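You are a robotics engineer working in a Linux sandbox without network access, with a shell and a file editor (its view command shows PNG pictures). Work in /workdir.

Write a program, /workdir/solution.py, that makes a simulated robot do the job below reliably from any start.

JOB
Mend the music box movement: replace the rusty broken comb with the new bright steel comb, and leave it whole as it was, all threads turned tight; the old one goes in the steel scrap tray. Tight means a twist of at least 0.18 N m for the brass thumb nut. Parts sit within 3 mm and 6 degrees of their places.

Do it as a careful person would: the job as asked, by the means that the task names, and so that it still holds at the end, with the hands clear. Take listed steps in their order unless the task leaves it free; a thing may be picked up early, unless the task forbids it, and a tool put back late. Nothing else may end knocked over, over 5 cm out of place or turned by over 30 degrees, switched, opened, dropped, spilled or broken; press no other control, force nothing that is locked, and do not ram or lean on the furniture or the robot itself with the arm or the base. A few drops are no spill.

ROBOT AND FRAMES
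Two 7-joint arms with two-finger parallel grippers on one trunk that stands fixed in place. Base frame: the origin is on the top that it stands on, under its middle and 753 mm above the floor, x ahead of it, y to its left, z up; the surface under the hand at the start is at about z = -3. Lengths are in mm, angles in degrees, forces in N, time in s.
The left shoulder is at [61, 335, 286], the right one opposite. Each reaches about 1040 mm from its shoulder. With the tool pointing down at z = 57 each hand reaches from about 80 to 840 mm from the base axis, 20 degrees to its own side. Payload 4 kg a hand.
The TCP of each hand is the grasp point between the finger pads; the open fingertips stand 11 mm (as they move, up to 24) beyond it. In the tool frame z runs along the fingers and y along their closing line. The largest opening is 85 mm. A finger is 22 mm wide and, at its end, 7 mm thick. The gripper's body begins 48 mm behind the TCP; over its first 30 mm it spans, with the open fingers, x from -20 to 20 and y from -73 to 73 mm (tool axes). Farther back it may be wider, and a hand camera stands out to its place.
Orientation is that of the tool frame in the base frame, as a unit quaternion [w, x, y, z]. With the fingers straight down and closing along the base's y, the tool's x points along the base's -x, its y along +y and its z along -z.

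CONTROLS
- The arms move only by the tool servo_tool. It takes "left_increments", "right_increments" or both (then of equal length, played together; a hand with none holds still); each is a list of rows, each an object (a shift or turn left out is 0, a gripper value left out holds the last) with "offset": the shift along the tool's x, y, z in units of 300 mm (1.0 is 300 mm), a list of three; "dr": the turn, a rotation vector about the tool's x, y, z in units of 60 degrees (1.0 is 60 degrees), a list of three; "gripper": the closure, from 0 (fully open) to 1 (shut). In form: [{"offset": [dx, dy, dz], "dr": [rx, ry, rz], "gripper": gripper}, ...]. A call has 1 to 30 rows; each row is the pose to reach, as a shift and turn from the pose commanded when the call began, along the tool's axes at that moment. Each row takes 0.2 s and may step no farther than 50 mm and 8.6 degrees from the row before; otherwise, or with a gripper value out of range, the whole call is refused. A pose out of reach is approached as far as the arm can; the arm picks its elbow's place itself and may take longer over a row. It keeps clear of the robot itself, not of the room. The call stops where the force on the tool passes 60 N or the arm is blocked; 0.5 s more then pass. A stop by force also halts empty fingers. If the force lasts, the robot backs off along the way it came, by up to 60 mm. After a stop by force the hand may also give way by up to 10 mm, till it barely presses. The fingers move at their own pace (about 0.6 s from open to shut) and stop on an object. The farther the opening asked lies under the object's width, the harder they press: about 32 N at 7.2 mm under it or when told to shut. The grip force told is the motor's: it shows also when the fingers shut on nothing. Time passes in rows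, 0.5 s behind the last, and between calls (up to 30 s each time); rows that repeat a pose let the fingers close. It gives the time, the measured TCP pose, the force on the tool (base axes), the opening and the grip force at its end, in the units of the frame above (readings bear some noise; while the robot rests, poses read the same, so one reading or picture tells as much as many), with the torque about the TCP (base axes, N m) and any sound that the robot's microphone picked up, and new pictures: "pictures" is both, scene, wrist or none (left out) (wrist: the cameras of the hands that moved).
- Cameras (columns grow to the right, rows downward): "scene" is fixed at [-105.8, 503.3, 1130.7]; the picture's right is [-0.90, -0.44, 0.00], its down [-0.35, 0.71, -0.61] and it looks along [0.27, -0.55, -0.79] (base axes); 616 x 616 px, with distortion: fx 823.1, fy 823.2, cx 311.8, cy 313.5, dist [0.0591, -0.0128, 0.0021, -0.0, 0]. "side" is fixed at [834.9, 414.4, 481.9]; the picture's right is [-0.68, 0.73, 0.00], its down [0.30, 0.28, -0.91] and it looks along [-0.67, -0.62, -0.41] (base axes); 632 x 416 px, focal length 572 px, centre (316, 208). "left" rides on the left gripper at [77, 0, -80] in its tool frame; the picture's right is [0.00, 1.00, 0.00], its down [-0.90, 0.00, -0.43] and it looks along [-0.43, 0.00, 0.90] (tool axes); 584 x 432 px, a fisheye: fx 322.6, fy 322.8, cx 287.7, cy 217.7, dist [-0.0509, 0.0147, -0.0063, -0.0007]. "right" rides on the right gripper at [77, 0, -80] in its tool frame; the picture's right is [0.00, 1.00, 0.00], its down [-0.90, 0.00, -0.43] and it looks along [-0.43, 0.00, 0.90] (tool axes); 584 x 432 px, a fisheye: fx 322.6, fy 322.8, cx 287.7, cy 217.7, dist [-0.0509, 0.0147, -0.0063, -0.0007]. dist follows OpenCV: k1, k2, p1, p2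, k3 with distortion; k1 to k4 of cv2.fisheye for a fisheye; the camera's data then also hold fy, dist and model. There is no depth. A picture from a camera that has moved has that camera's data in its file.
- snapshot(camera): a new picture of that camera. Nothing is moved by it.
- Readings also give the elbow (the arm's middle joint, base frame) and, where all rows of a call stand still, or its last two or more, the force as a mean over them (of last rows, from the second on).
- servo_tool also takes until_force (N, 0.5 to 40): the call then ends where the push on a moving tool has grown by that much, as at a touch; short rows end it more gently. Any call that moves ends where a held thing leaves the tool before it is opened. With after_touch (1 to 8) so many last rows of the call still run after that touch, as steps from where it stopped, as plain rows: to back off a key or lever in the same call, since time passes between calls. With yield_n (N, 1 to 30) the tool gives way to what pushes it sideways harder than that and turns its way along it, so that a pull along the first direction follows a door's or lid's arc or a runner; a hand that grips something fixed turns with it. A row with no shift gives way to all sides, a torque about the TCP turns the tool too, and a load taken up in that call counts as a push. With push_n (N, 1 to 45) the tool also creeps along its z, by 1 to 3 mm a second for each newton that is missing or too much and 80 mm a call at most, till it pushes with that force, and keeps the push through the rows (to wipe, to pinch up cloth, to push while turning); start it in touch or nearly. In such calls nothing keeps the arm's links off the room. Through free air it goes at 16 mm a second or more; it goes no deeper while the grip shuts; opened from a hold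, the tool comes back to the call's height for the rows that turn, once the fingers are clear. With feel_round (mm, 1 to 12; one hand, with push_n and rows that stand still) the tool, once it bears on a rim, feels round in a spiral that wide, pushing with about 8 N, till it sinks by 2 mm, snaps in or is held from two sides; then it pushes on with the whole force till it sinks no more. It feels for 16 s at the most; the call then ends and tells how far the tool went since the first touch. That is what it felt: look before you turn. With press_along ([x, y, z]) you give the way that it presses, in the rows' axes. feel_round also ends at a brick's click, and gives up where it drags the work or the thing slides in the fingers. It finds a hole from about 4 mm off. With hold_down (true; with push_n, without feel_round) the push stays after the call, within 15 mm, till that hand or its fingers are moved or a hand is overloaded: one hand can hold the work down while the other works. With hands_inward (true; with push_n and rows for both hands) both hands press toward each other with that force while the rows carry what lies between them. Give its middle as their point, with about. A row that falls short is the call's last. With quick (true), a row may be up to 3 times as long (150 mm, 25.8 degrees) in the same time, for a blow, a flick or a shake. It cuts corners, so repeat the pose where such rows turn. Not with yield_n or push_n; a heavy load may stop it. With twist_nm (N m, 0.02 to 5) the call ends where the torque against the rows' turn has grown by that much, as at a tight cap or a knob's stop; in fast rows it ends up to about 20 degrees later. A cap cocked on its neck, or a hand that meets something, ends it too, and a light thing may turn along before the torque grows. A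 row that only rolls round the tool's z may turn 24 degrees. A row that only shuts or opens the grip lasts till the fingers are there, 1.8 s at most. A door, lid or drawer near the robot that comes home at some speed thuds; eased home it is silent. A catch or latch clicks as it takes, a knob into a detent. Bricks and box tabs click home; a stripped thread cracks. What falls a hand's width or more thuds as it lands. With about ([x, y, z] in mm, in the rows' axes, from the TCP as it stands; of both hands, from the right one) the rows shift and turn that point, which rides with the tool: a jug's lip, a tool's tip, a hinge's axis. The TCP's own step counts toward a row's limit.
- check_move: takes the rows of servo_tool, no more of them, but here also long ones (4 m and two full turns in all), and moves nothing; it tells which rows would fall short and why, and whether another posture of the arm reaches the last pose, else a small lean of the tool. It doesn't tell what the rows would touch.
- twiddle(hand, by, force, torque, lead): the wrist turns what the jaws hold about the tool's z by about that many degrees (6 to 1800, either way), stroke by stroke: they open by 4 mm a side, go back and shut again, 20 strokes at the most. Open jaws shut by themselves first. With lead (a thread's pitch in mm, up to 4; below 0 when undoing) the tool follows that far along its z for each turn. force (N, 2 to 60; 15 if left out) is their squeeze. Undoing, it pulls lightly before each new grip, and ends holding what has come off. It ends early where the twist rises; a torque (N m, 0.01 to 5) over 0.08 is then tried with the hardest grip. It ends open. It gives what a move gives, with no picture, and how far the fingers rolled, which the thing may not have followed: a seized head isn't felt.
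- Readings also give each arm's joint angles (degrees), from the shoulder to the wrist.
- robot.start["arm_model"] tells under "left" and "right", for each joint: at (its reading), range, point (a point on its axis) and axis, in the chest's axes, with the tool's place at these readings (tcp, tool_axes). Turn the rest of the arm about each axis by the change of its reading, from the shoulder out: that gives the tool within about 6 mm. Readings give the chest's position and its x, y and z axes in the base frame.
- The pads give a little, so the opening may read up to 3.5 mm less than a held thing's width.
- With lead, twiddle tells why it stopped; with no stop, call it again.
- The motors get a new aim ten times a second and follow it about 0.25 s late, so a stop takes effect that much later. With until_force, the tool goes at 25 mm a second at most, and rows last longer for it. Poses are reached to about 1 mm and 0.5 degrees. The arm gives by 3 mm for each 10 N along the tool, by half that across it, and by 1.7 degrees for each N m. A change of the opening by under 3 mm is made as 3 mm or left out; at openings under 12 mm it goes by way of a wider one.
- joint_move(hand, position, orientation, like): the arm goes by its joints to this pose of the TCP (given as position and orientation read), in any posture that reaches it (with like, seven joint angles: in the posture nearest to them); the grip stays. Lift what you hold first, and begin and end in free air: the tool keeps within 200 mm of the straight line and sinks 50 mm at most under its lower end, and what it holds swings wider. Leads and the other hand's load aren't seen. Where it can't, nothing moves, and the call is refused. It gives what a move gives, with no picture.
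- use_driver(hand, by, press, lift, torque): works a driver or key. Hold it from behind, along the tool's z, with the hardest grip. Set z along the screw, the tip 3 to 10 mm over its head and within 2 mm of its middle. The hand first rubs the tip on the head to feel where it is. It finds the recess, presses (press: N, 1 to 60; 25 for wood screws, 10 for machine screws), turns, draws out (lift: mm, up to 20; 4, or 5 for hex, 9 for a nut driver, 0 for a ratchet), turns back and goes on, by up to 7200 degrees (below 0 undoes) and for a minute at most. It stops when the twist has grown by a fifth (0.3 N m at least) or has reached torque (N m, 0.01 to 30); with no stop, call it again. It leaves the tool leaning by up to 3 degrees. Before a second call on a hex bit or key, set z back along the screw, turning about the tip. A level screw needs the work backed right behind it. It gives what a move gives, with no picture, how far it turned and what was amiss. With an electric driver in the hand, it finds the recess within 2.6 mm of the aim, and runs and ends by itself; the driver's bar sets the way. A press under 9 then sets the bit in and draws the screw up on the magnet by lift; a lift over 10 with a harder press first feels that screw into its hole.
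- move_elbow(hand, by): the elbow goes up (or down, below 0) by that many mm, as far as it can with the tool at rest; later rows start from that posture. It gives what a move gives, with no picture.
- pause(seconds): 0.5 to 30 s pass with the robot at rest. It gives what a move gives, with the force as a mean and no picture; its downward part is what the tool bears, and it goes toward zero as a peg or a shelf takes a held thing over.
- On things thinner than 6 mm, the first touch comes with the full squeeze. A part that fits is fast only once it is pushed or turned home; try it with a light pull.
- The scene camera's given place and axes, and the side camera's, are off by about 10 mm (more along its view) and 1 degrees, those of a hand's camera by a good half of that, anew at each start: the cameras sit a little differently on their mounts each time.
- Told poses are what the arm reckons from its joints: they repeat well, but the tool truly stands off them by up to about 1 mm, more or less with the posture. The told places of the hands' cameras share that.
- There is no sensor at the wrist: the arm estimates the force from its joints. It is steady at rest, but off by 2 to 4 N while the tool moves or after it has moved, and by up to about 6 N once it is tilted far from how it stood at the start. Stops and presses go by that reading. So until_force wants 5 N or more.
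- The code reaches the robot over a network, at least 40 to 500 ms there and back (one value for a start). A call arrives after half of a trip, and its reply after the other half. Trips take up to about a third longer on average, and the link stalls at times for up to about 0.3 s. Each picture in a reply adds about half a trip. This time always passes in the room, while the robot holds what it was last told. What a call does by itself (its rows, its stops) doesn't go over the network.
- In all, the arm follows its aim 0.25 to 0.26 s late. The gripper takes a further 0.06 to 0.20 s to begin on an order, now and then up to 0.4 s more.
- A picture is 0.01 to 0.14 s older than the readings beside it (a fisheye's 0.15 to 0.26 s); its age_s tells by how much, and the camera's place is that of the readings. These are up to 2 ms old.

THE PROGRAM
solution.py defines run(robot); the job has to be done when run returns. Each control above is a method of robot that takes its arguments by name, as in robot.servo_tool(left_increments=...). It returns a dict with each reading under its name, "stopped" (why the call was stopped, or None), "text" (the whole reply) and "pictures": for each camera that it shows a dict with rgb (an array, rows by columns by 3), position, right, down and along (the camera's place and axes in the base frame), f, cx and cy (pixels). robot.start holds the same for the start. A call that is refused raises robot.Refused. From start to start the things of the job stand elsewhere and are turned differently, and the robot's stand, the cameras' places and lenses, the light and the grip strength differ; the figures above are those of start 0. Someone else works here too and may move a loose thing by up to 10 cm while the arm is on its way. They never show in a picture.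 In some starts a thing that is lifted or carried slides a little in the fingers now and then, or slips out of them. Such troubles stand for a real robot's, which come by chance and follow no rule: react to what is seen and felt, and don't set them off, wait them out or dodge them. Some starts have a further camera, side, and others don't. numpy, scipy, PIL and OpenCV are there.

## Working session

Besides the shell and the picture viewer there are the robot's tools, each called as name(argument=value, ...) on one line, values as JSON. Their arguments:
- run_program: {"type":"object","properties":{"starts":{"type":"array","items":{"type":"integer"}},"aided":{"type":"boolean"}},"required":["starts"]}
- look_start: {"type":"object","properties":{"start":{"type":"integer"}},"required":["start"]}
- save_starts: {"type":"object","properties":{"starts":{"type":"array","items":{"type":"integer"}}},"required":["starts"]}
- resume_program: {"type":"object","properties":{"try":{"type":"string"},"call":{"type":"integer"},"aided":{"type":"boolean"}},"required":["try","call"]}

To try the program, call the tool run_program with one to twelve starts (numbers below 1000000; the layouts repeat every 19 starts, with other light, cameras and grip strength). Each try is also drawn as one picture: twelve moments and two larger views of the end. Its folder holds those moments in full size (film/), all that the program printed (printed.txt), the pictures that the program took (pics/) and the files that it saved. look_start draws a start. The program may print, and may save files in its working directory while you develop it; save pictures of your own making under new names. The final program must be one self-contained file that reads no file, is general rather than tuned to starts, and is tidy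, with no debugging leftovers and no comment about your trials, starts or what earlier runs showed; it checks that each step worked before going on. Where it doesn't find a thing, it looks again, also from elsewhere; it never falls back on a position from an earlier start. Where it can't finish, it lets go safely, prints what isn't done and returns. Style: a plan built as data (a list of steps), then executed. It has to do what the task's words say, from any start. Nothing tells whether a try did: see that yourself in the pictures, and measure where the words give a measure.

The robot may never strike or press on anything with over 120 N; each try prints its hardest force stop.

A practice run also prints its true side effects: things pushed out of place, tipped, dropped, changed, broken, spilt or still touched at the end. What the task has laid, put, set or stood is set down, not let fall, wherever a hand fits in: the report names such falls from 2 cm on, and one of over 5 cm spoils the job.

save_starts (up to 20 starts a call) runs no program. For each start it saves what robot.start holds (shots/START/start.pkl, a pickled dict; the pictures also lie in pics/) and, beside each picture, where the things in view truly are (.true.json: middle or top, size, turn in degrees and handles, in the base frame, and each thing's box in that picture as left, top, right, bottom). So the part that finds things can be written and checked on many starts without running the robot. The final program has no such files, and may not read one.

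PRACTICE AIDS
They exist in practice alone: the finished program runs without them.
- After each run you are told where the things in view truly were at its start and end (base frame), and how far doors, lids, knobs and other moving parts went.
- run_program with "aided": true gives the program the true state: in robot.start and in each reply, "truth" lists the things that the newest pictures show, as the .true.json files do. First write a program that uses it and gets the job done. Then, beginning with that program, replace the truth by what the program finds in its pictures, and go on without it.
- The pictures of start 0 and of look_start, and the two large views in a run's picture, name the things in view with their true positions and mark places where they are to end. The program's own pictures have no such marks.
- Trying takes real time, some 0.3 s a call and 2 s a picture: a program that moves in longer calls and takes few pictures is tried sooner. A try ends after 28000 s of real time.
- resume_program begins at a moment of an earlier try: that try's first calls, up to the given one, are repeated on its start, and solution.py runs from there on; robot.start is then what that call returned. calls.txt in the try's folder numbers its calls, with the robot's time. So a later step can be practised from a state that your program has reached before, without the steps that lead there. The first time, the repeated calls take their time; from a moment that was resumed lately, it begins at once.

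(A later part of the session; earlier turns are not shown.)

```bash
cd /workdir && cat src/f_job.py
```

```text
# ---------------------------------------------------------------- handling

PLAY = 12       # how much wider than a part the fingers open
NUT_GRIP = 29   # height of the TCP over the nut's underside while the nut is turned
STROKE = 175
TIGHT = 0.3     # twist (N m) to which the nut is turned


class Handler(Bench):
    """Takes parts, carries them and puts them down."""

    def free_spots(self, part):
        """Free places on the board and their drawbacks, the best first."""
        spots = []
        for x, y in product(range(-70, 71, 20), range(-240, 241, 20)):
            spot = self.board.pose @ pose((x, y, 0))
            room = self.room(raised(spot, 5)[:3, 3], part, self.board)
            if room > 35 and apart(spot, pose(self.arm.shoulder)) > 300:
                spots.append((spot, 0.1 * apart(spot, self.movement.pose) + max(60 - room, 0)))
        return sorted(spots, key=itemgetter(1))

    def ways_to_lie(self, part, spots, tilts):
        """Poses of the part on the spots, tipped about a grip's closing line, and their drawbacks."""
        return [(part.resting(spot, about_z(yaw) @ about_y(tilt) @ about_z(-turn)), drawback + 2.5 * abs(tilt))
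                for (spot, drawback), yaw, tilt in product(spots, range(0, 360, 30), tilts)
                for turn, _, _ in part.grips[:None if tilt else 1]]

    def easiest(self, part, goals, most_tilt):
        """The best hold, width and goal for which the hand is free both to take and to put."""
        arm, held = self.arm, part is self.arm.load
        holds, widths, drawbacks = (arm.hold[None], [arm.width], 0) if held else part.grasps()

        def free(tool, width):
            return all(self.room(placed(tool, hand_skin(round(opening))), part) > 0.7
                       for opening in (width, width + PLAY + 2))

        takes = part.pose @ inv(holds)
        free_to_take = lru_cache(maxsize=None)(lambda k: held or free(takes[k], widths[k]))
        drawbacks = drawbacks + arm.strain(takes)
        usable = np.flatnonzero(np.isfinite(drawbacks))
        tools, choices = inv(holds[usable]), []
        for n, (goal, drawback) in enumerate(goals):
            puts = goal @ tools
            costs = drawback + drawbacks[usable] + arm.strain(puts)
            good = np.isfinite(costs) & (tilt_of(puts @ DOWN) < most_tilt)
            choices += [(cost, k, n) for cost, k in zip(costs[good], usable[good])]
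        choices = ((k, goals[n][0], goals[n][0] @ inv(holds[k])) for _, k, n in sorted(choices) if free_to_take(k))
        choices = (choice for choice in islice(choices, 3000) if free(choice[2], widths[choice[0]]))
        for k, goal, put in islice(choices, 40):
            if arm.reaches([takes[k], raised(put, 60), put]):
                return holds[k], widths[k], goal
        return None

    def choose(self, part, goals, most_tilt):
        """Like easiest; failing that, a way to put the part down so that it lies better, with either arm."""
        other = self.left if self.arm is self.right else self.right
        for arm in (self.arm,) if self.arm.load else (self.arm, other):
            self.use(arm)
            choice, spots = self.easiest(part, goals, most_tilt), self.free_spots(part)[:12:2]
            for tilts in ((0, -15, 15, -28, 28), (-90, 90, -105, 105), (180,)):
                choice = choice or self.easiest(part, self.ways_to_lie(part, spots, tilts), 90)
            if choice:
                return choice
        raise Setback(f"the hands find no way to take the {part.name}")

    def keep_in_sight(self, part):
        """Sees that the part is still where the hand is going, and corrects its pose."""
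        view = self.arm.look()
        if self.on_stud(part):
            self.track(self.movement, [view])
            return
        score, found = best_fit(part, [part.pose], [view], self.things(part), NUDGE)
        if score < 0.35:
            part.lost = True
            raise Setback(f"the {part.name} is not where it was")
        part.pose = found

    def take(self, part, hold, width):
        arm, on_stud = self.arm, self.on_stud(part)
        self.travel(part.pose @ inv(hold) @ pose((0, 0, -30)), width + PLAY)
        self.keep_in_sight(part)
        arm.settle(part.pose @ inv(hold) @ pose((0, 0, -18)))
        self.keep_in_sight(part)
        target = part.pose @ inv(hold)
        arm.touch(target, step=3)
        short = (inv(arm.pose) @ target)[:3, 3]
        if norm(short) < 4:
            arm.grip(0)
        if abs(arm.opening - width) > 4:
            arm.grip(width + PLAY)
            part.lost = True
            arm.balked.append(target)
            raise Setback(f"the fingers missed the {part.name}")
        arm.load, arm.hold, arm.width = part, pose(short * (1, 0, 1)) @ hold, width
        if on_stud:
            self.draw_off()

    def comes_along(self, height, views):
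        """Whether the movement looks lifted by its stud rather than standing on the board."""
        def borne_out(rise, tilt):
            seeming = copy(self.movement)
            seeming.pose = raised(seeming.pose, rise) @ about_y(tilt)
            fit(seeming, views, [self.arm.load], FLAT, (5, 3, 2))
            return likeness(seeming, seeming.pose, views, [self.arm.load])

        standing = borne_out(0, 0)
        return standing < 0.68 and any(borne_out(height, share * height) > standing for share in (0, 0.3, 0.6))

    def draw_off(self):
        """Lifts the load off the stud and sees that the movement does not come along."""
        arm, part, start = self.arm, self.arm.load, self.arm.aim
        for height in (10, max(self.floor + STUD_TOP + 8 - part.pose[2, 3], 12)):
            arm.move(raised(start, height), step=3)
            if self.comes_along(height, [arm.look()]):
                arm.touch(start)
                self.release()
                raise Stuck(f"the {part.name} does not come off the stud")

    def carry(self, goal):
        """Brings the load over the goal, keeping it low over whatever lies on the way."""
        arm = self.arm
        way = [self.lowest(tool, 10) for tool in (arm.aim, *arm.path([goal @ inv(arm.hold)], 12, 8))]
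        heights = maximum_filter1d([tool[2, 3] for tool in way], 3)
        arm.move(*(raised(tool, z - tool[2, 3]) for tool, z in zip(way, heights)), step=15)

    def check_hold(self, view):
        """Measures how the load sits in the fingers, where it may have slid."""
        arm, part = self.arm, self.arm.load
        slid = [arm.pose @ pose((0, 0, z)) @ swung(arm.hold, (0, pitch, 0))
                for z, pitch in product(range(-6, 9), range(-12, 13, 6))]
        score, found = best_fit(part, slid, [view], [], IN_HAND)
        if score > 0.5:
            arm.hold, part.pose = inv(arm.pose) @ found, found

    def release(self):
        self.arm.load = None
        self.arm.grip(self.arm.width + PLAY)

    def set_down(self, goal):
        arm = self.arm
        if apart(goal, self.tray.pose) < 40:
            self.track(self.tray, [arm.look()])
        if not arm.touch(raised(goal @ inv(arm.hold), -25)):
            raise Setback(f"nothing bears the {arm.load.name}")
        self.release()

    def slip_on(self, goal):
        """Lowers the load over the stud till it rests at the height of the goal."""
        arm, part, local = self.arm, self.arm.load, inv(self.movement.pose) @ goal
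        view = arm.look()
        self.check_hold(view)
        self.track(self.movement, [view])
        goal = self.movement.pose @ local
        arm.settle(raised(goal, self.floor + STUD_TOP + 3 - goal[2, 3]) @ inv(arm.hold))
        for _ in range(8):
            height = part.pose[2, 3]
            touched = arm.touch(raised(arm.aim, goal[2, 3] - 6 - height), step=2)
            self.check_hold(arm.look())
            if touched and part.pose[2, 3] < goal[2, 3] + 3:
                self.release()
                return
            if part.pose[2, 3] > height - 1.5:
                arm.servo([arm.aim] * 3, push_n=6, feel_round=3, press_along=(-arm.aim[2, :3]).tolist())
        raise Setback(f"the {part.name} does not go over the stud")

    def shift(self, part, arrived, goals, most_tilt=90):
        """Moves the part, by way of free spots if need be, till it is seen to have arrived."""
        for moves in range(5):
            if part is not self.arm.load:
                if moves or part.lost or not self.on_stud(part):
                    self.locate(part)
                if arrived():
                    return
            hold, width, goal = self.choose(part, goals(), most_tilt)
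            if part is not self.arm.load:
                self.take(part, hold, width)
            self.carry(goal)
            (self.slip_on if apart(goal, self.movement.pose) < 20 else self.set_down)(goal)
        raise Setback(f"the {part.name} does not come to lie where it should")

    def turned_up(self):
        """By how many degrees the nut is off its seat."""
        nut = self.parts["nut"]
        return 360 * (nut.pose[2, 3] - self.floor - nut.seat) / THREAD_LEAD

    def reach_round_nut(self):
        """Brings the open fingers down on both sides of the nut on the stud."""
        nut = self.parts["nut"]
        self.use(self.right)
        self.travel(self.arm.above(raised(nut.pose, 60)), NUT_WIDTH + PLAY)
        self.keep_in_sight(nut)
        if self.arm.touch(self.arm.above(raised(nut.pose, NUT_GRIP)), step=3):
            raise Setback("the fingers do not get round the nut")

    def stroke(self, turn, angle, press=0):
        """Grips the nut and turns it, clockwise above 0; with press (mm) it grips hard and bears down.

        Gives what the turn gives, and how far the movement turned along.
        """
        arm, nut, yaw = self.arm, self.parts["nut"], yaw_of(self.movement.pose)
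        wound = wrap(yaw_of(arm.aim @ DOWN) - arm.easy_yaw(arm.aim))
        if abs(wound - angle) > 90:
            arm.roll(wound - np.copysign(STROKE / 2, angle))
        arm.grip(0 if press else NUT_WIDTH - 3)
        if abs(arm.opening - NUT_WIDTH) > 2.5:
            raise Setback("the fingers missed the nut")
        if press:
            arm.move(raised(arm.aim, -press))
        start = arm.pose
        outcome = turn(angle)
        rolled = wrap(yaw_of(inv(start) @ arm.pose), angle)
        arm.grip(NUT_WIDTH + PLAY)
        if press:
            arm.move(raised(arm.aim, press))
        self.keep_in_sight(nut)
        dragged = wrap(yaw - yaw_of(self.movement.pose))
        nut.pose = raised(nut.pose, THREAD_LEAD * (dragged - rolled) / 360)
        return outcome, np.sign(angle) * dragged

    def spin(self, angle):
        """A quick turn that ends where the nut resists."""
        return self.arm.roll(angle, THREAD_LEAD, step=12, twist_nm=0.4)

    def ease(self, angle):
        return self.arm.roll(angle, THREAD_LEAD, step=3)

    def wring(self, angle):
        """Turns on by small steps and tells whether the nut has come tight.

        That shows in the wrist's torque, or in the nut's corners forcing the hard grip apart.
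        """
        arm, twists, narrowest = self.arm, [], self.arm.opening
        for _ in range(angle // 7):
            self.ease(7)
            twists.append(arm.twist)
            narrowest = min(narrowest, arm.opening)
            if sum(twists[-3:]) / 3 > TIGHT or arm.opening > narrowest + 0.8:
                return True
        return False

    def spin_nut_to(self, turned_up):
        """Spins the nut till it is so many degrees off its seat, or will go no farther."""
        stops = 0
        while stops < 3 and abs(self.turned_up() - turned_up) > 15:
            to_go = self.turned_up() - turned_up
            angle = to_go / np.ceil(abs(to_go) / STROKE)
            rolled, dragged = self.stroke(self.spin, angle)
            stops = 3 if dragged > 6 else (stops + 1) * (rolled / angle < 0.5)


# ---------------------------------------------------------------- the job

class Job(Handler):
    """The steps of the plan. Each may be begun again after a setback."""

    def clear_the_view(self):
        for arm in (self.left, self.right):
            x, y, z = arm.aim[:3, 3]
            arm.move(tool_at((x, y, max(z, 330)), 0), tool_at((330, 0.8 * y, 340), 0))
        self.left.unwind(self.left.way_out()[1])
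        self.left.unwind(self.left.way_out()[2])
        self.right.unwind(tool_at((270, -90, 300), 0))

    def survey(self):
        """Finds the movement, feels the height of its nut, and finds the board and the tray."""
        arm, movement, nut = self.arm, self.movement, self.parts["nut"]
        views = [self.overview()]
        for thing in (self.board, movement):
            self.find_large(thing, views[0], 0, UPRIGHT)
        self.calibrate(views, UPRIGHT)
        on_nut = movement.pose @ tool_at((0, 0, nut.seat + nut.height + tip_reach(0)), 180)
        arm.grip(0)
        arm.move(raised(on_nut, 9))
        if not arm.touch(raised(on_nut, -9), step=1) or arm.pose[2, 3] > on_nut[2, 3] + 6:
            raise Setback("the nut is not felt where it was seen")
        movement.pose = raised(movement.pose, arm.pose[2, 3] - on_nut[2, 3])
        self.rise()
        fit(movement, views, [], FLAT, (10, 6, 3, 2), arm.mount)
        whole = copy(movement)
        whole.edges = np.vstack([movement.edges, disc(13.5, (0, nut.seat + nut.height)).rim(True, 1)])
        fit(whole, views, [], FLAT, (3, 2), arm.mount)
        self.home = movement.pose = whole.pose
        for thing in (self.board, self.tray):
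            self.find_large(thing, views[0], self.floor)
        for part in self.parts.values():
            part.pose = raised(movement.pose, part.seat)
        spare = self.parts["new comb"]
        spare.lost = True
        self.fixtures = make_fixtures(self.board)
        score, found = self.recognise(spare, views)
        spare.pose = found if score > 0.4 else self.board.pose @ pose((-50, 180, 0))

    def find(self, name):
        self.locate(self.parts[name])

    def loosen_nut(self):
        """Breaks the nut free, bearing down the harder the more the movement turns along."""
        self.reach_round_nut()
        for press in (1.5, 3, 4.5):
            dragged = self.stroke(self.ease, -25, press)[1]
            if dragged < 6:
                dragged += self.stroke(self.ease, -35, press)[1]
            if dragged < 6:
                return
            self.stroke(self.ease, dragged)
        raise Setback("the movement turns along with the nut")

    def unscrew_nut(self):
        """Turns the nut up to the end of its thread and lifts it off."""
        arm, nut = self.right, self.parts["nut"]
        if nut.lost or nut is arm.load:
            return
        self.reach_round_nut()
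        self.spin_nut_to(360 * THREAD_TURNS + 100)
        nut.pose = raised(self.movement.pose, nut.seat + THREAD_LENGTH)
        arm.grip(0)
        arm.load, arm.hold, arm.width = nut, inv(arm.pose) @ nut.pose, NUT_WIDTH
        self.draw_off()

    def lay_aside(self, name):
        part = self.parts[name]
        self.shift(part, lambda: placed(part.pose, part.edges[:, 0])[:, 2].min() < self.floor + 8,
                   lambda: self.ways_to_lie(part, self.free_spots(part)[:4], (0,)))

    def scrap(self, name):
        part = self.parts[name]

        def in_tray():
            points = placed(inv(self.tray.pose) @ part.pose, part.edges[:, 0])
            return (abs(points).max(0) < (50, 55, 22)).all()

        def goals():
            if part is not self.arm.load:
                self.use_arm_for(part.pose, self.tray.pose)
                self.travel(self.arm.above(raised(self.tray.pose, CLEAR)))
                self.track(self.tray, [self.arm.look()])
            return self.ways_to_lie(part, [(raised(self.tray.pose, 4), 0)], (0, 180))

        self.shift(part, in_tray, goals)

    def put_on(self, name):
        part = self.parts[name]
        rest = part.seat + THREAD_LENGTH * part.round

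        def goals():
            return [(raised(self.movement.pose, rest) @ twin, drawback) for twin, drawback in part.twins]

        def in_place():
            goal = min((goal for goal, _ in goals()), key=lambda goal: askew(goal, part.pose))
            off = tilt_of(part.pose) / 2 if part.round else askew(goal, part.pose)
            if self.on_stud(part) and part.pose[2, 3] < goal[2, 3] + 3 and off < 6:
                part.pose = goal
            return part.pose is goal

        self.shift(part, in_place, goals, most_tilt=10)

    def run_nut_down(self):
        self.reach_round_nut()
        self.spin_nut_to(30)

    def tighten_nut(self):
        """Turns on till the nut is tight, bearing down the harder the more the movement turns along."""
        self.reach_round_nut()
        dragged = 0
        for _ in range(20):
            tight, slid = self.stroke(self.wring, 63, 1.5 + np.clip(dragged, 0, 9) / 3)
            dragged += slid
            if tight:
                return
            if dragged > 15:
                self.straighten()
                break
        raise Setback("the nut does not get tight")

    def see_seated(self, name):
        part = self.parts[name]
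        self.locate(part)
        if not self.on_stud(part) or part.pose[2, 3] > self.floor + part.seat + 3:
            raise Setback(f"the {name} is not on its seat")

    def straighten(self):
        """Slides the movement back by its clamp bar if the work has dragged it off its place."""
        arm, movement, bar = self.right, self.movement, self.parts["bar"]
        width = bar.grips[0][1]
        on_bar = tool_at((0, 0, bar.seat + 2 + tip_reach(width)), 180)
        self.use(arm)
        for _ in range(3):
            self.travel(movement.pose @ raised(on_bar, 45), width + PLAY)
            self.track(movement, [arm.look()])
            if apart(movement.pose, self.home) < 15 and abs(yaw_of(inv(self.home) @ movement.pose)) < 10:
                return
            arm.touch(movement.pose @ on_bar, step=3)
            arm.grip(0)
            arm.glide([self.home @ on_bar], step=3, until_force=20)
            arm.grip(width + PLAY)
        raise Setback("the movement does not go back to its place")

    def withdraw(self):
        """Puts down what is still held, and takes the hand away."""
        if self.arm.load:
            with suppress(Setback):
                goal = self.choose(self.arm.load, [], 90)[2]
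                self.carry(goal)
            with suppress(Setback):
                self.arm.touch(raised(self.arm.aim, self.floor - self.arm.aim[2, 3]), step=2)
            self.release()
        if self.movement.pose is not None:
            self.park()

    def recover(self):
        """Gets the hand out of the work, and finds the large things anew if they have shifted."""
        if not self.fixtures:
            return
        arm, before = self.arm, self.movement.pose
        if not arm.load:
            arm.grip(arm.opening + 6)
        self.rise()
        if arm.balked and not arm.load:
            arm.glide([arm.way_out()[0]])
            self.unwind()
        if self.adrift:
            view = self.overview()
            with self.stack_following():
                self.find_large(self.movement, view, self.floor)
            self.find_large(self.tray, view, self.floor)
            self.adrift = False
            if apart(before, self.movement.pose) > 25:
                self.home = self.movement.pose

    def carry_out(self, action, *arguments):
        """Does a step, beginning again after setbacks, and tells whether it worked."""
        for attempt in range(7):
            try:
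                if attempt:
                    self.recover()
                action(self, *arguments)
                return True
            except (Setback, self.arm.robot.Refused) as setback:
                print(f"Setback: {setback}")
        return False


PLAN = [
    ("clear the view", Job.clear_the_view),
    ("find the movement and the tray", Job.survey),
    ("find the new comb", Job.find, "new comb"),
    ("loosen the thumb nut", Job.loosen_nut),
    ("unscrew the thumb nut", Job.unscrew_nut),
    ("lay the thumb nut aside", Job.lay_aside, "nut"),
    ("lay the clamp bar aside", Job.lay_aside, "bar"),
    ("put the old comb in the scrap tray", Job.scrap, "old comb"),
    ("fit the new comb", Job.put_on, "new comb"),
    ("fit the clamp bar", Job.put_on, "bar"),
    ("put the thumb nut on", Job.put_on, "nut"),
    ("run the thumb nut down", Job.run_nut_down),
    ("tighten the thumb nut", Job.tighten_nut),
    ("leave the movement in its place", Job.straighten),
    ("see that the thumb nut is down", Job.see_seated, "nut"),
    ("see that the old comb is still in the tray", Job.scrap, "old comb"),
]


def run(robot):
    job = Job(robot)
    for index, (_, *step) in enumerate(PLAN):
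        if not job.carry_out(*step):
            print("Not done:", "; ".join(task for task, *_ in PLAN[index:]))
            break
    else:
        print("The comb is replaced and the nut is tight.")
    job.carry_out(Job.withdraw)
```

```bash
cd /workdir && cat src/a_geo.py src/b_shapes.py src/d_arm.py
```

```text
"""Replace the broken comb of a music box movement.

Things are found by fitting their edges and holes to pictures of the hand cameras.
Lengths are in mm, angles in degrees, poses are 4 x 4 matrices in the base frame.
"""
from contextlib import contextmanager, suppress
from copy import copy
from functools import lru_cache
from itertools import combinations, cycle, islice, product
from operator import itemgetter

import cv2
import numpy as np
from numpy.linalg import inv, norm
from scipy.ndimage import maximum_filter1d
from scipy.spatial.transform import Rotation


class Setback(Exception):
    """A step did not work out and has to be begun again."""


class Stuck(Setback):
    """A part does not come off the stud."""


# ---------------------------------------------------------------- geometry

def pose(shift=(0, 0, 0), turn=(0, 0, 0)):
    """The pose of a shift and a rotation vector."""
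    T = np.eye(4)
    T[:3, :3] = cv2.Rodrigues(np.radians(np.array(turn, float)))[0]
    T[:3, 3] = shift
    return T


def about_y(angle):
    return pose(turn=(0, angle, 0))


def about_z(angle):
    return pose(turn=(0, 0, angle))


def raised(T, by):
    return pose((0, 0, by)) @ T


def swung(T, turn):
    """The pose turned about its own origin by a rotation vector of the outer frame."""
    return pose(T[:3, 3], turn) @ pose(-T[:3, 3]) @ T


def turn_of(T):
    return Rotation.from_matrix(T[:3, :3]).as_rotvec(degrees=True)


def turned(T, vectors):
    return vectors @ np.swapaxes(T[..., :3, :3], -1, -2)


def placed(T, points):
    return turned(T, np.atleast_2d(points)) + T[..., None, :3, 3]


def unit(v):
    return v / np.maximum(norm(v, axis=-1, keepdims=True), 1e-9)


def wrap(angle, middle=0):
    return (angle - middle + 180) % 360 - 180 + middle


def bearing(v):
    return np.degrees(np.arctan2(v[..., 1], v[..., 0]))


def tilt_of(T):
    return np.degrees(np.arccos(np.clip(T[..., 2, 2], -1, 1)))


def lean_of(T):
    """The rotation vector that takes the vertical to the z axis of T."""
    axis = np.cross((0, 0, 1), T[:3, 2])
    return unit(axis if norm(axis) > 1e-6 else T[:3, 1]) * tilt_of(T)


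def yaw_of(T):
    return np.degrees(np.arctan2(T[..., 1, 0] - T[..., 0, 1], T[..., 0, 0] + T[..., 1, 1]))


def apart(A, B):
    """The level distance between two poses."""
    return norm((A - B)[..., :2, 3], axis=-1)


def askew(A, B):
    """The angle between two poses."""
    cos = ((A[..., :3, :3] * B[..., :3, :3]).sum((-2, -1)) - 1) / 2
    return np.degrees(np.arccos(np.clip(cos, -1, 1)))


DOWN = np.diag([-1.0, 1, -1, 1])


def tool_at(place, yaw, pitch=0):
    """A pose with the fingers down; at yaw 0 the hand camera is on the -x side."""
    return pose(place, (0, 0, yaw)) @ DOWN @ about_y(pitch)


# ---------------------------------------------------------------- shapes

class Prism:
    """A convex upright prism over an outline that runs anticlockwise."""

    def __init__(self, outline, low, high):
        self.low, self.high = low, high
        self.corners = np.c_[outline, np.zeros(len(outline))]
        self.sides = np.roll(self.corners, -1, 0) - self.corners
        self.outward = unit(np.cross(self.sides, (0, 0, 1)))
        self.normals = np.vstack([self.outward, (0, 0, 1), (0, 0, -1)])
        self.offsets = np.r_[(self.outward * self.corners).sum(1), high, -low]

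    def gap(self, points):
        """About how far the points lie outside; below 0 inside."""
        return (points @ self.normals.T - self.offsets).max(-1)

    def hides(self, points, eye, margin):
        """Whether the prism, grown by margin, lies between the eye and each point."""
        out = points @ self.normals.T - self.offsets - margin
        rate = (eye - points) @ self.normals.T + 1e-9
        enter = np.where(rate < 0, -out / rate, 0).max(-1)
        leave = np.where(rate > 0, -out / rate, 1).min(-1)
        return enter < leave

    def rim(self, top, spacing):
        """Rows of point, tangent and the normals of the two faces, round the top or the foot."""
        lengths = norm(self.sides, axis=1)
        ends = np.cumsum(lengths)
        along = np.arange(spacing / 2, ends[-1], spacing)
        k = np.searchsorted(ends, along)
        tangents = unit(self.sides)[k]
        points = self.corners[k] + tangents * (along - (ends - lengths)[k])[:, None]
        points[:, 2] = self.high if top else self.low
        face = np.tile((0, 0, 1 if top else -1), (len(k), 1))
        return np.stack([points, tangents, face, self.outward[k]], 1)

    def edges(self, spacing):
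        """Like rim, for all the edges."""
        posts = [(corner + (0, 0, z), (0, 0, 1), self.outward[k - 1], self.outward[k])
                 for k, corner in enumerate(self.corners)
                 for z in np.arange(self.low + spacing, self.high - 1, spacing)]
        return np.vstack([self.rim(True, spacing), self.rim(False, spacing),
                          np.reshape(posts, (-1, 4, 3))])


def block(x, y, z, chamfer=0):
    (x0, x1), (y0, y1), c = x, sorted(y), chamfer
    outline = [(x0 + c, y0), (x1 - c, y0), (x1, y0 + c), (x1, y1 - c),
               (x1 - c, y1), (x0 + c, y1), (x0, y1 - c), (x0, y0 + c)]
    return Prism(outline if c else outline[::2], *z)


def disc(radius, z, middle=(0, 0), sides=16):
    a = np.arange(sides) * 2 * np.pi / sides
    return Prism(radius * np.c_[np.cos(a), np.sin(a)] + middle, *z)


def roller(radius, y, x, z):
    """A cylinder that lies along y; only its room counts, not its edges."""
    solid = disc(radius, y, (x, -z), 12)
    solid.normals = turned(pose(turn=(-90, 0, 0)), solid.normals)
    return solid


class Thing:
    """A rigid thing: the room it takes, the edges that show of it, and its pose once found."""

    holes = np.zeros((0, 2, 3))

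    def __init__(self, name, solids, edges=None, at=None, contrast=0, tint=(0, 0)):
        self.name, self.solids, self.edges, self.pose = name, solids, edges, at
        self.contrast = contrast    # 1: lighter than what is round it, -1: darker, 0: either
        self.tint = tint            # its tones of red over green and of green over blue

    def gap(self, points):
        local = placed(inv(self.pose), points)
        return min(solid.gap(local).min() for solid in self.solids)

    def hides(self, points, eye, margin):
        local = placed(inv(self.pose), np.vstack([points, eye]))
        return np.any([solid.hides(local[:-1], local[-1], margin) for solid in self.solids], 0)


class Part(Thing):
    """A part that goes on the stud: origin under its middle hole, y along its row of holes."""

    def __init__(self, name, solids, holes, seat, grips, twins, warmth, shade=(0, 99)):
        edges = np.vstack([solid.edges(2.5) for solid in solids])
        joined = sum(solid.gap(edges[:, 0]) < 0.1 for solid in solids) > 1
        super().__init__(name, solids, edges[~joined])
        self.height = solids[0].high
        self.holes = np.array([((0, y, z), (0, 0, side)) for y in holes
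                               for z, side in ((self.height, 1), (0, -1))], float)
        self.round = len(holes) == 1
        self.seat = seat        # height of its underside in the finished movement
        self.grips = grips      # (turn of the closing line about z, width, middle of the grip)
        self.twins = twins      # (pose in its own frame in which it fits as well, drawback)
        self.warmth = warmth    # range of (red - blue) / (red + blue) on its faces
        self.shade = shade      # range of their green over that of the whole picture
        self.lost = False       # whether its pose is only a guess

    def plainest(self, found):
        """Of the poses in which it looks as in the one found, the most upright and least turned."""
        if self.round:
            lean = lean_of(found)
            return pose(found[:3, 3], lean) @ about_z(bearing(lean) - 90)
        if len(self.twins) > 1 and tilt_of(found) > 90:
            found = found @ pose((0, 0, self.height), (0, 180, 0))
        return min((found @ twin for twin, _ in self.twins), key=lambda T: norm(turn_of(inv(self.pose) @ T)))

    def resting(self, spot, turn):
        """Its pose when it is turned so and set in the middle of a spot."""
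        points = turned(turn, self.edges[:, 0])
        x, y, _ = (points.min(0) + points.max(0)) / 2
        return spot @ pose((-x, -y, -points[:, 2].min())) @ turn

    def grasps(self):
        """Its poses in the tool frame for all the ways to take it, their widths and drawbacks."""
        ways = [(inv(tool_at(middle, turn + flip, pitch)
                     @ pose((aside, 0, middle[2] - 1.5 - short - tip_reach(width)))),
                 width, 4 * short + 3 * abs(aside) + 30 * (width != self.grips[0][1]))
                for (turn, width, middle), flip, pitch, short, aside
                in product(self.grips, (0, 180), range(-180, 180, 15), (0, 2, 4), (0, -7, 7))]
        return [np.array(column) for column in zip(*ways)]


STUD_TOP = 74
DOWEL_Y = 16.5
THREAD_TURNS = 6
THREAD_LEAD = 1.0
THREAD_LENGTH = THREAD_TURNS * THREAD_LEAD
NUT_WIDTH = 26


def make_parts():
    comb = [block((-11, 11), (-26, 26), (0, 11)), block((11, 38), (-25, 25), (9, 11))]
    nut = [disc(13.5, (4, 15)), disc(8, (0, 4))]
    bar = [block((-10, 10), (-25, 25), (0, 9), 2)]
    row = (-DOWEL_Y, 0, DOWEL_Y)
    spun = [(about_z(yaw), 0) for yaw in range(0, 360, 30)]
    same = spun[:1]
    on_nut = [(turn, NUT_WIDTH, (0, 0, 7)) for turn in range(0, 180, 45)]
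    on_bar = [(0, 50, (0, 0, 4.5)), (90, 20, (0, 0, 4.5))]
    on_comb = [(0, 52, (0, 0, 5.5)), (90, 49, (13.5, 0, 10))]
    return [Part("nut", nut, [0], 60, on_nut, spun, (0.08, 1)),
            Part("bar", bar, row, 51, on_bar, same + [(about_z(180), 50)], (-1, 0.25), (0, 0.95)),
            Part("old comb", comb, row, 40, on_comb, same, (0.25, 1)),
            Part("new comb", comb, row, 40, on_comb, same, (-1, 0.25), (0.8, 99))]


def make_movement():
    """Origin on the board under the stud, x toward the pinned cylinder."""
    base = block((-35, 95), (-85, 85), (0, 20))
    plate = block((-20, 80), (-73, 73), (20, 23))
    works = [block((-12, 12), (-26, 26), (23, 40)), disc(2.5, (40, STUD_TOP), sides=6),
             disc(1.7, (40, 57), (0, DOWEL_Y), 4), disc(1.7, (40, 57), (0, -DOWEL_Y), 4),
             roller(13.5, (-33, 33), 52, 49), block((44, 60), (-42, 42), (23, 57)),
             roller(19, (46, 70), 52, 49), roller(20, (-53, -46), 52, 49),
             block((46, 74), (-74, -54), (23, 68))]
    return Thing("movement", [base, plate, *works], plate.rim(True, 3), contrast=1, tint=(0.17, 0.85))


def make_board():
    slab = block((-100, 100), (-280, 280), (-8, 0))
    table = block((-900, 900), (-900, 900), (-60, -8))
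    inlay = block((-92, 92), (-272, 272), (-8, 0))
    return Thing("board", [slab, table], inlay.rim(True, 10), contrast=-1, tint=(0.45, -0.05))


def make_tray():
    walls = [block((-50, 50), (s * 51, s * 55), (0, 18)) for s in (-1, 1)]
    walls += [block(x, (-55, 55), (0, 18)) for x in ((-50, -46), (46, 50))]
    rim = block((-50, 50), (-55, 55), (0, 18), 4).rim(True, 4)
    return Thing("tray", [block((-50, 50), (-55, 55), (0, 4)), *walls], rim, contrast=1)


def make_fixtures(board):
    """The room that the hands keep out of: the leaflet behind the board, and the robot's own feet."""
    leaflet = block((0, 400), (-450, 450), (-100, 400))
    feet = [disc(70, (-20, 110), (10, 0)), *(disc(radius, z, (60, y)) for y in (-332, 332)
                                              for radius, z in ((56, (-20, 200)), (68, (200, 700))))]
    return [Thing("leaflet", [leaflet], at=board.pose @ pose((112, 0, 0), (0, 30, 0))),
            Thing("robot", feet, at=np.eye(4))]


def tip_reach(opening):
    """How far the fingertips stand beyond the TCP."""
    return np.interp(opening, (0, 27, 40, 52, 62, 75, 85), (23.7, 23.6, 22.4, 20.6, 18.2, 14.4, 10.5))


def hand_solids(opening):
    """The fingers and the gripper's body in the tool frame."""
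    tip, y = tip_reach(opening), opening / 2
    fingers = [solid for s in (-1, 1) for solid in (
        block((-11, 11), (s * y, s * (y + 7.5)), (tip - 20, tip)),
        block((-11, 11), (s * y, s * (y + 12)), (tip - 38, tip - 20)),
        block((-18, 18), (s * max(y - 14, 0), s * (y + 32)), (-48, tip - 38)))]
    return [*fingers, block((-20, 20), (-73, 73), (-78, -48))]


@lru_cache(maxsize=None)
def hand_skin(opening):
    """Points on the edges of the gripper, its camera and the wrist, in the tool frame."""
    behind = [disc(48, (-330, -90), sides=8), block((20, 100), (-28, 28), (-125, -68))]
    return np.vstack([solid.edges(4 if solid.high > -20 else 12)[:, 0] for solid in hand_solids(opening) + behind])


# ---------------------------------------------------------------- arms

WIDE_OPEN = 85


class Arm:
    """An arm with its gripper and camera, moved by poses in the base frame."""

    def __init__(self, robot, side):
        self.robot, self.side = robot, side
        self.sign = 1 if side == "left" else -1
        self.shoulder = np.array((61, 335 * self.sign, 286))
        self.mount = Mount()
        self.calibrated = False
        self.load = None        # the part in the fingers
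        self.hold = None        # its pose in the tool frame
        self.width = None       # the opening at which it was gripped
        self.balked = []        # poses that it failed to get to
        self.idle_twists = []   # what the torque has read with nothing gripped
        self.read(robot.start)
        self.aim = self.pose

    def read(self, reply):
        turn = Rotation.from_quat(np.roll(reply[f"{self.side}_orientation"], -1))
        self.pose = pose(reply[f"{self.side}_position"], turn.as_rotvec(degrees=True))
        self.opening = reply[f"{self.side}_gripper_width"]
        torque = reply[f"{self.side}_ft_torque"][2]
        if reply[f"{self.side}_grip_force"] < 5:
            self.idle_twists.append(torque)
        self.twist = torque - np.median(self.idle_twists[-15:])

    def look(self):
        picture = self.robot.snapshot(camera=self.side)["pictures"][self.side]
        return View(picture, self.mount, Thing("hand", hand_solids(self.opening), at=self.pose))

    def easy_yaw(self, tools):
        """The yaw from which the wrist can roll equally far both ways at these places."""
        return bearing(self.shoulder - tools[..., :3, 3]) - 20 * self.sign

    def above(self, target, turn=0):
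        """The tool pointing down at the place of a pose, turned from its easiest yaw."""
        return tool_at(target[:3, 3], self.easy_yaw(target) + turn)

    def strain(self, tools):
        """How awkward these tool poses are; infinite where the arm should not go."""
        roll = abs(wrap(yaw_of(tools @ DOWN) - self.easy_yaw(tools)))
        tilt = tilt_of(tools @ DOWN)
        wrist = tools[..., :3, 3] - 315 * tools[..., :3, 2]
        cramped = norm(wrist - self.shoulder, axis=-1) < 285
        balks = sum((apart(tools, T) < 40) & (askew(tools, T) < 12) for T in self.balked)
        barred = cramped | (roll > 140) | (tilt > 62) | (balks > 1)
        return np.where(barred, np.inf, tilt + (roll / 35) ** 2 + 100 * balks)

    def way_out(self):
        """Poses that lead from over the bench to where the hand waits, out of the other's way."""
        stops = ((280, 100, 250, 90), (340, 420, 350, 90), (210, 620, 350, 160))
        return [tool_at((x, y * self.sign, z), yaw * self.sign) for x, y, z, yaw in stops]

    def path(self, targets, step, turn):
        """Poses from the present aim through the targets that never wind the wrist up."""
        poses = []
        for ends in zip([self.aim, *targets], targets):
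            middle = self.easy_yaw(ends[0])
            a, b = (np.r_[T[:3, 3], lean_of(T @ DOWN), wrap(yaw_of(T @ DOWN), wrap(self.easy_yaw(T), middle))]
                    for T in ends)
            shift, lean, roll = (norm(change) for change in np.split(b - a, (3, 6)))
            count = int(max(shift / step, (lean + roll) / turn)) + 2
            poses += [pose(v[:3], v[3:6]) @ about_z(v[6]) @ DOWN for v in np.linspace(a, b, count)[1:]]
        return poses

    def rows(self, poses, opening=None):
        grip = {} if opening is None else {"gripper": float(1 - min(opening, WIDE_OPEN) / WIDE_OPEN)}
        rows = [{"offset": (step[:3, 3] / 300).tolist(), "dr": (turn_of(step) / 60).tolist(), **grip}
                for step in inv(self.aim) @ poses]
        return {f"{self.side}_increments": rows}

    def reaches(self, targets):
        poses = self.path(targets, 400, 45)[:30]
        return "every row is in reach" in self.robot.check_move(**self.rows(poses))["text"]

    def servo(self, poses, opening=None, **limits):
        """Plays the poses in one call and tells whether the tool got to the last."""
        reply = self.robot.servo_tool(**self.rows(poses, opening), **limits)
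        self.read(reply)
        miss, way = (norm((poses[-1] - T)[:3, 3]) for T in (self.pose, self.aim))
        arrived = not reply["stopped"] and miss < 6 + 0.02 * way and askew(poses[-1], self.pose) < 4
        as_asked = arrived and "push_n" not in limits and "out of reach" not in reply["text"]
        self.aim = poses[-1] if as_asked else self.pose
        if self.load:
            part = self.load
            part.pose = self.pose @ self.hold
            if self.opening < self.width - 8 or "left the tool" in str(reply["stopped"]):
                self.load, part.lost = None, True
                raise Setback(f"the {part.name} slipped out of the fingers")
        return arrived

    def glide(self, targets, opening=None, step=40, **limits):
        """Goes through the targets and tells whether nothing stopped the tool."""
        poses = self.path(targets, step, 8)
        return all(self.servo(poses[k:k + 20], opening, **limits) for k in range(0, len(poses), 20))

    def move(self, *targets, opening=None, step=40):
        if not self.glide(targets, opening, step):
            self.balked.append(targets[-1])
            raise Setback(f"the {self.side} arm did not get through")

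    def touch(self, target, step=1.5):
        """Goes gently toward the target and tells whether it met something."""
        return not self.glide([target], step=step, until_force=6)

    def settle(self, target):
        """Goes to the target and takes out what the tool stays off it."""
        for share in (0.8, 0.5, 0.3, 0):
            self.move(target, step=10)
            if apart(self.pose, target) < 0.4:
                return
            self.aim = pose(share * (self.pose - target)[:3, 3]) @ target

    def roll(self, angle, lead=0, step=20, **limits):
        """Screws the tool clockwise by less than half a turn, and tells how far it got."""
        start, angles = self.pose, np.linspace(0, angle, int(abs(angle) / step) + 2)[1:]
        self.servo([self.aim @ pose((0, 0, lead * a / 360), (0, 0, a)) for a in angles], **limits)
        return wrap(yaw_of(inv(start) @ self.pose), angle)

    def grip(self, opening):
        self.servo([self.aim], opening)

    def unwind(self, target):
        """Goes to the target by the joints, into a posture with the elbow up and the wrist free."""
        swing = -self.sign * bearing(target[:3, 3] - self.shoulder)
        roll = -self.sign * wrap(yaw_of(target @ DOWN) - self.easy_yaw(target))
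        like = np.array((swing - 15 - 0.2 * roll, 25, -25 - 0.28 * roll, 110, 15, 50, 0.82 * roll))
        turn = np.roll(Rotation.from_matrix(target[:3, :3]).as_quat(), 1)
        self.read(self.robot.joint_move(hand=self.side, position=target[:3, 3].tolist(),
                                        orientation=turn.tolist(), like=like.tolist()))
        self.aim = self.pose
```

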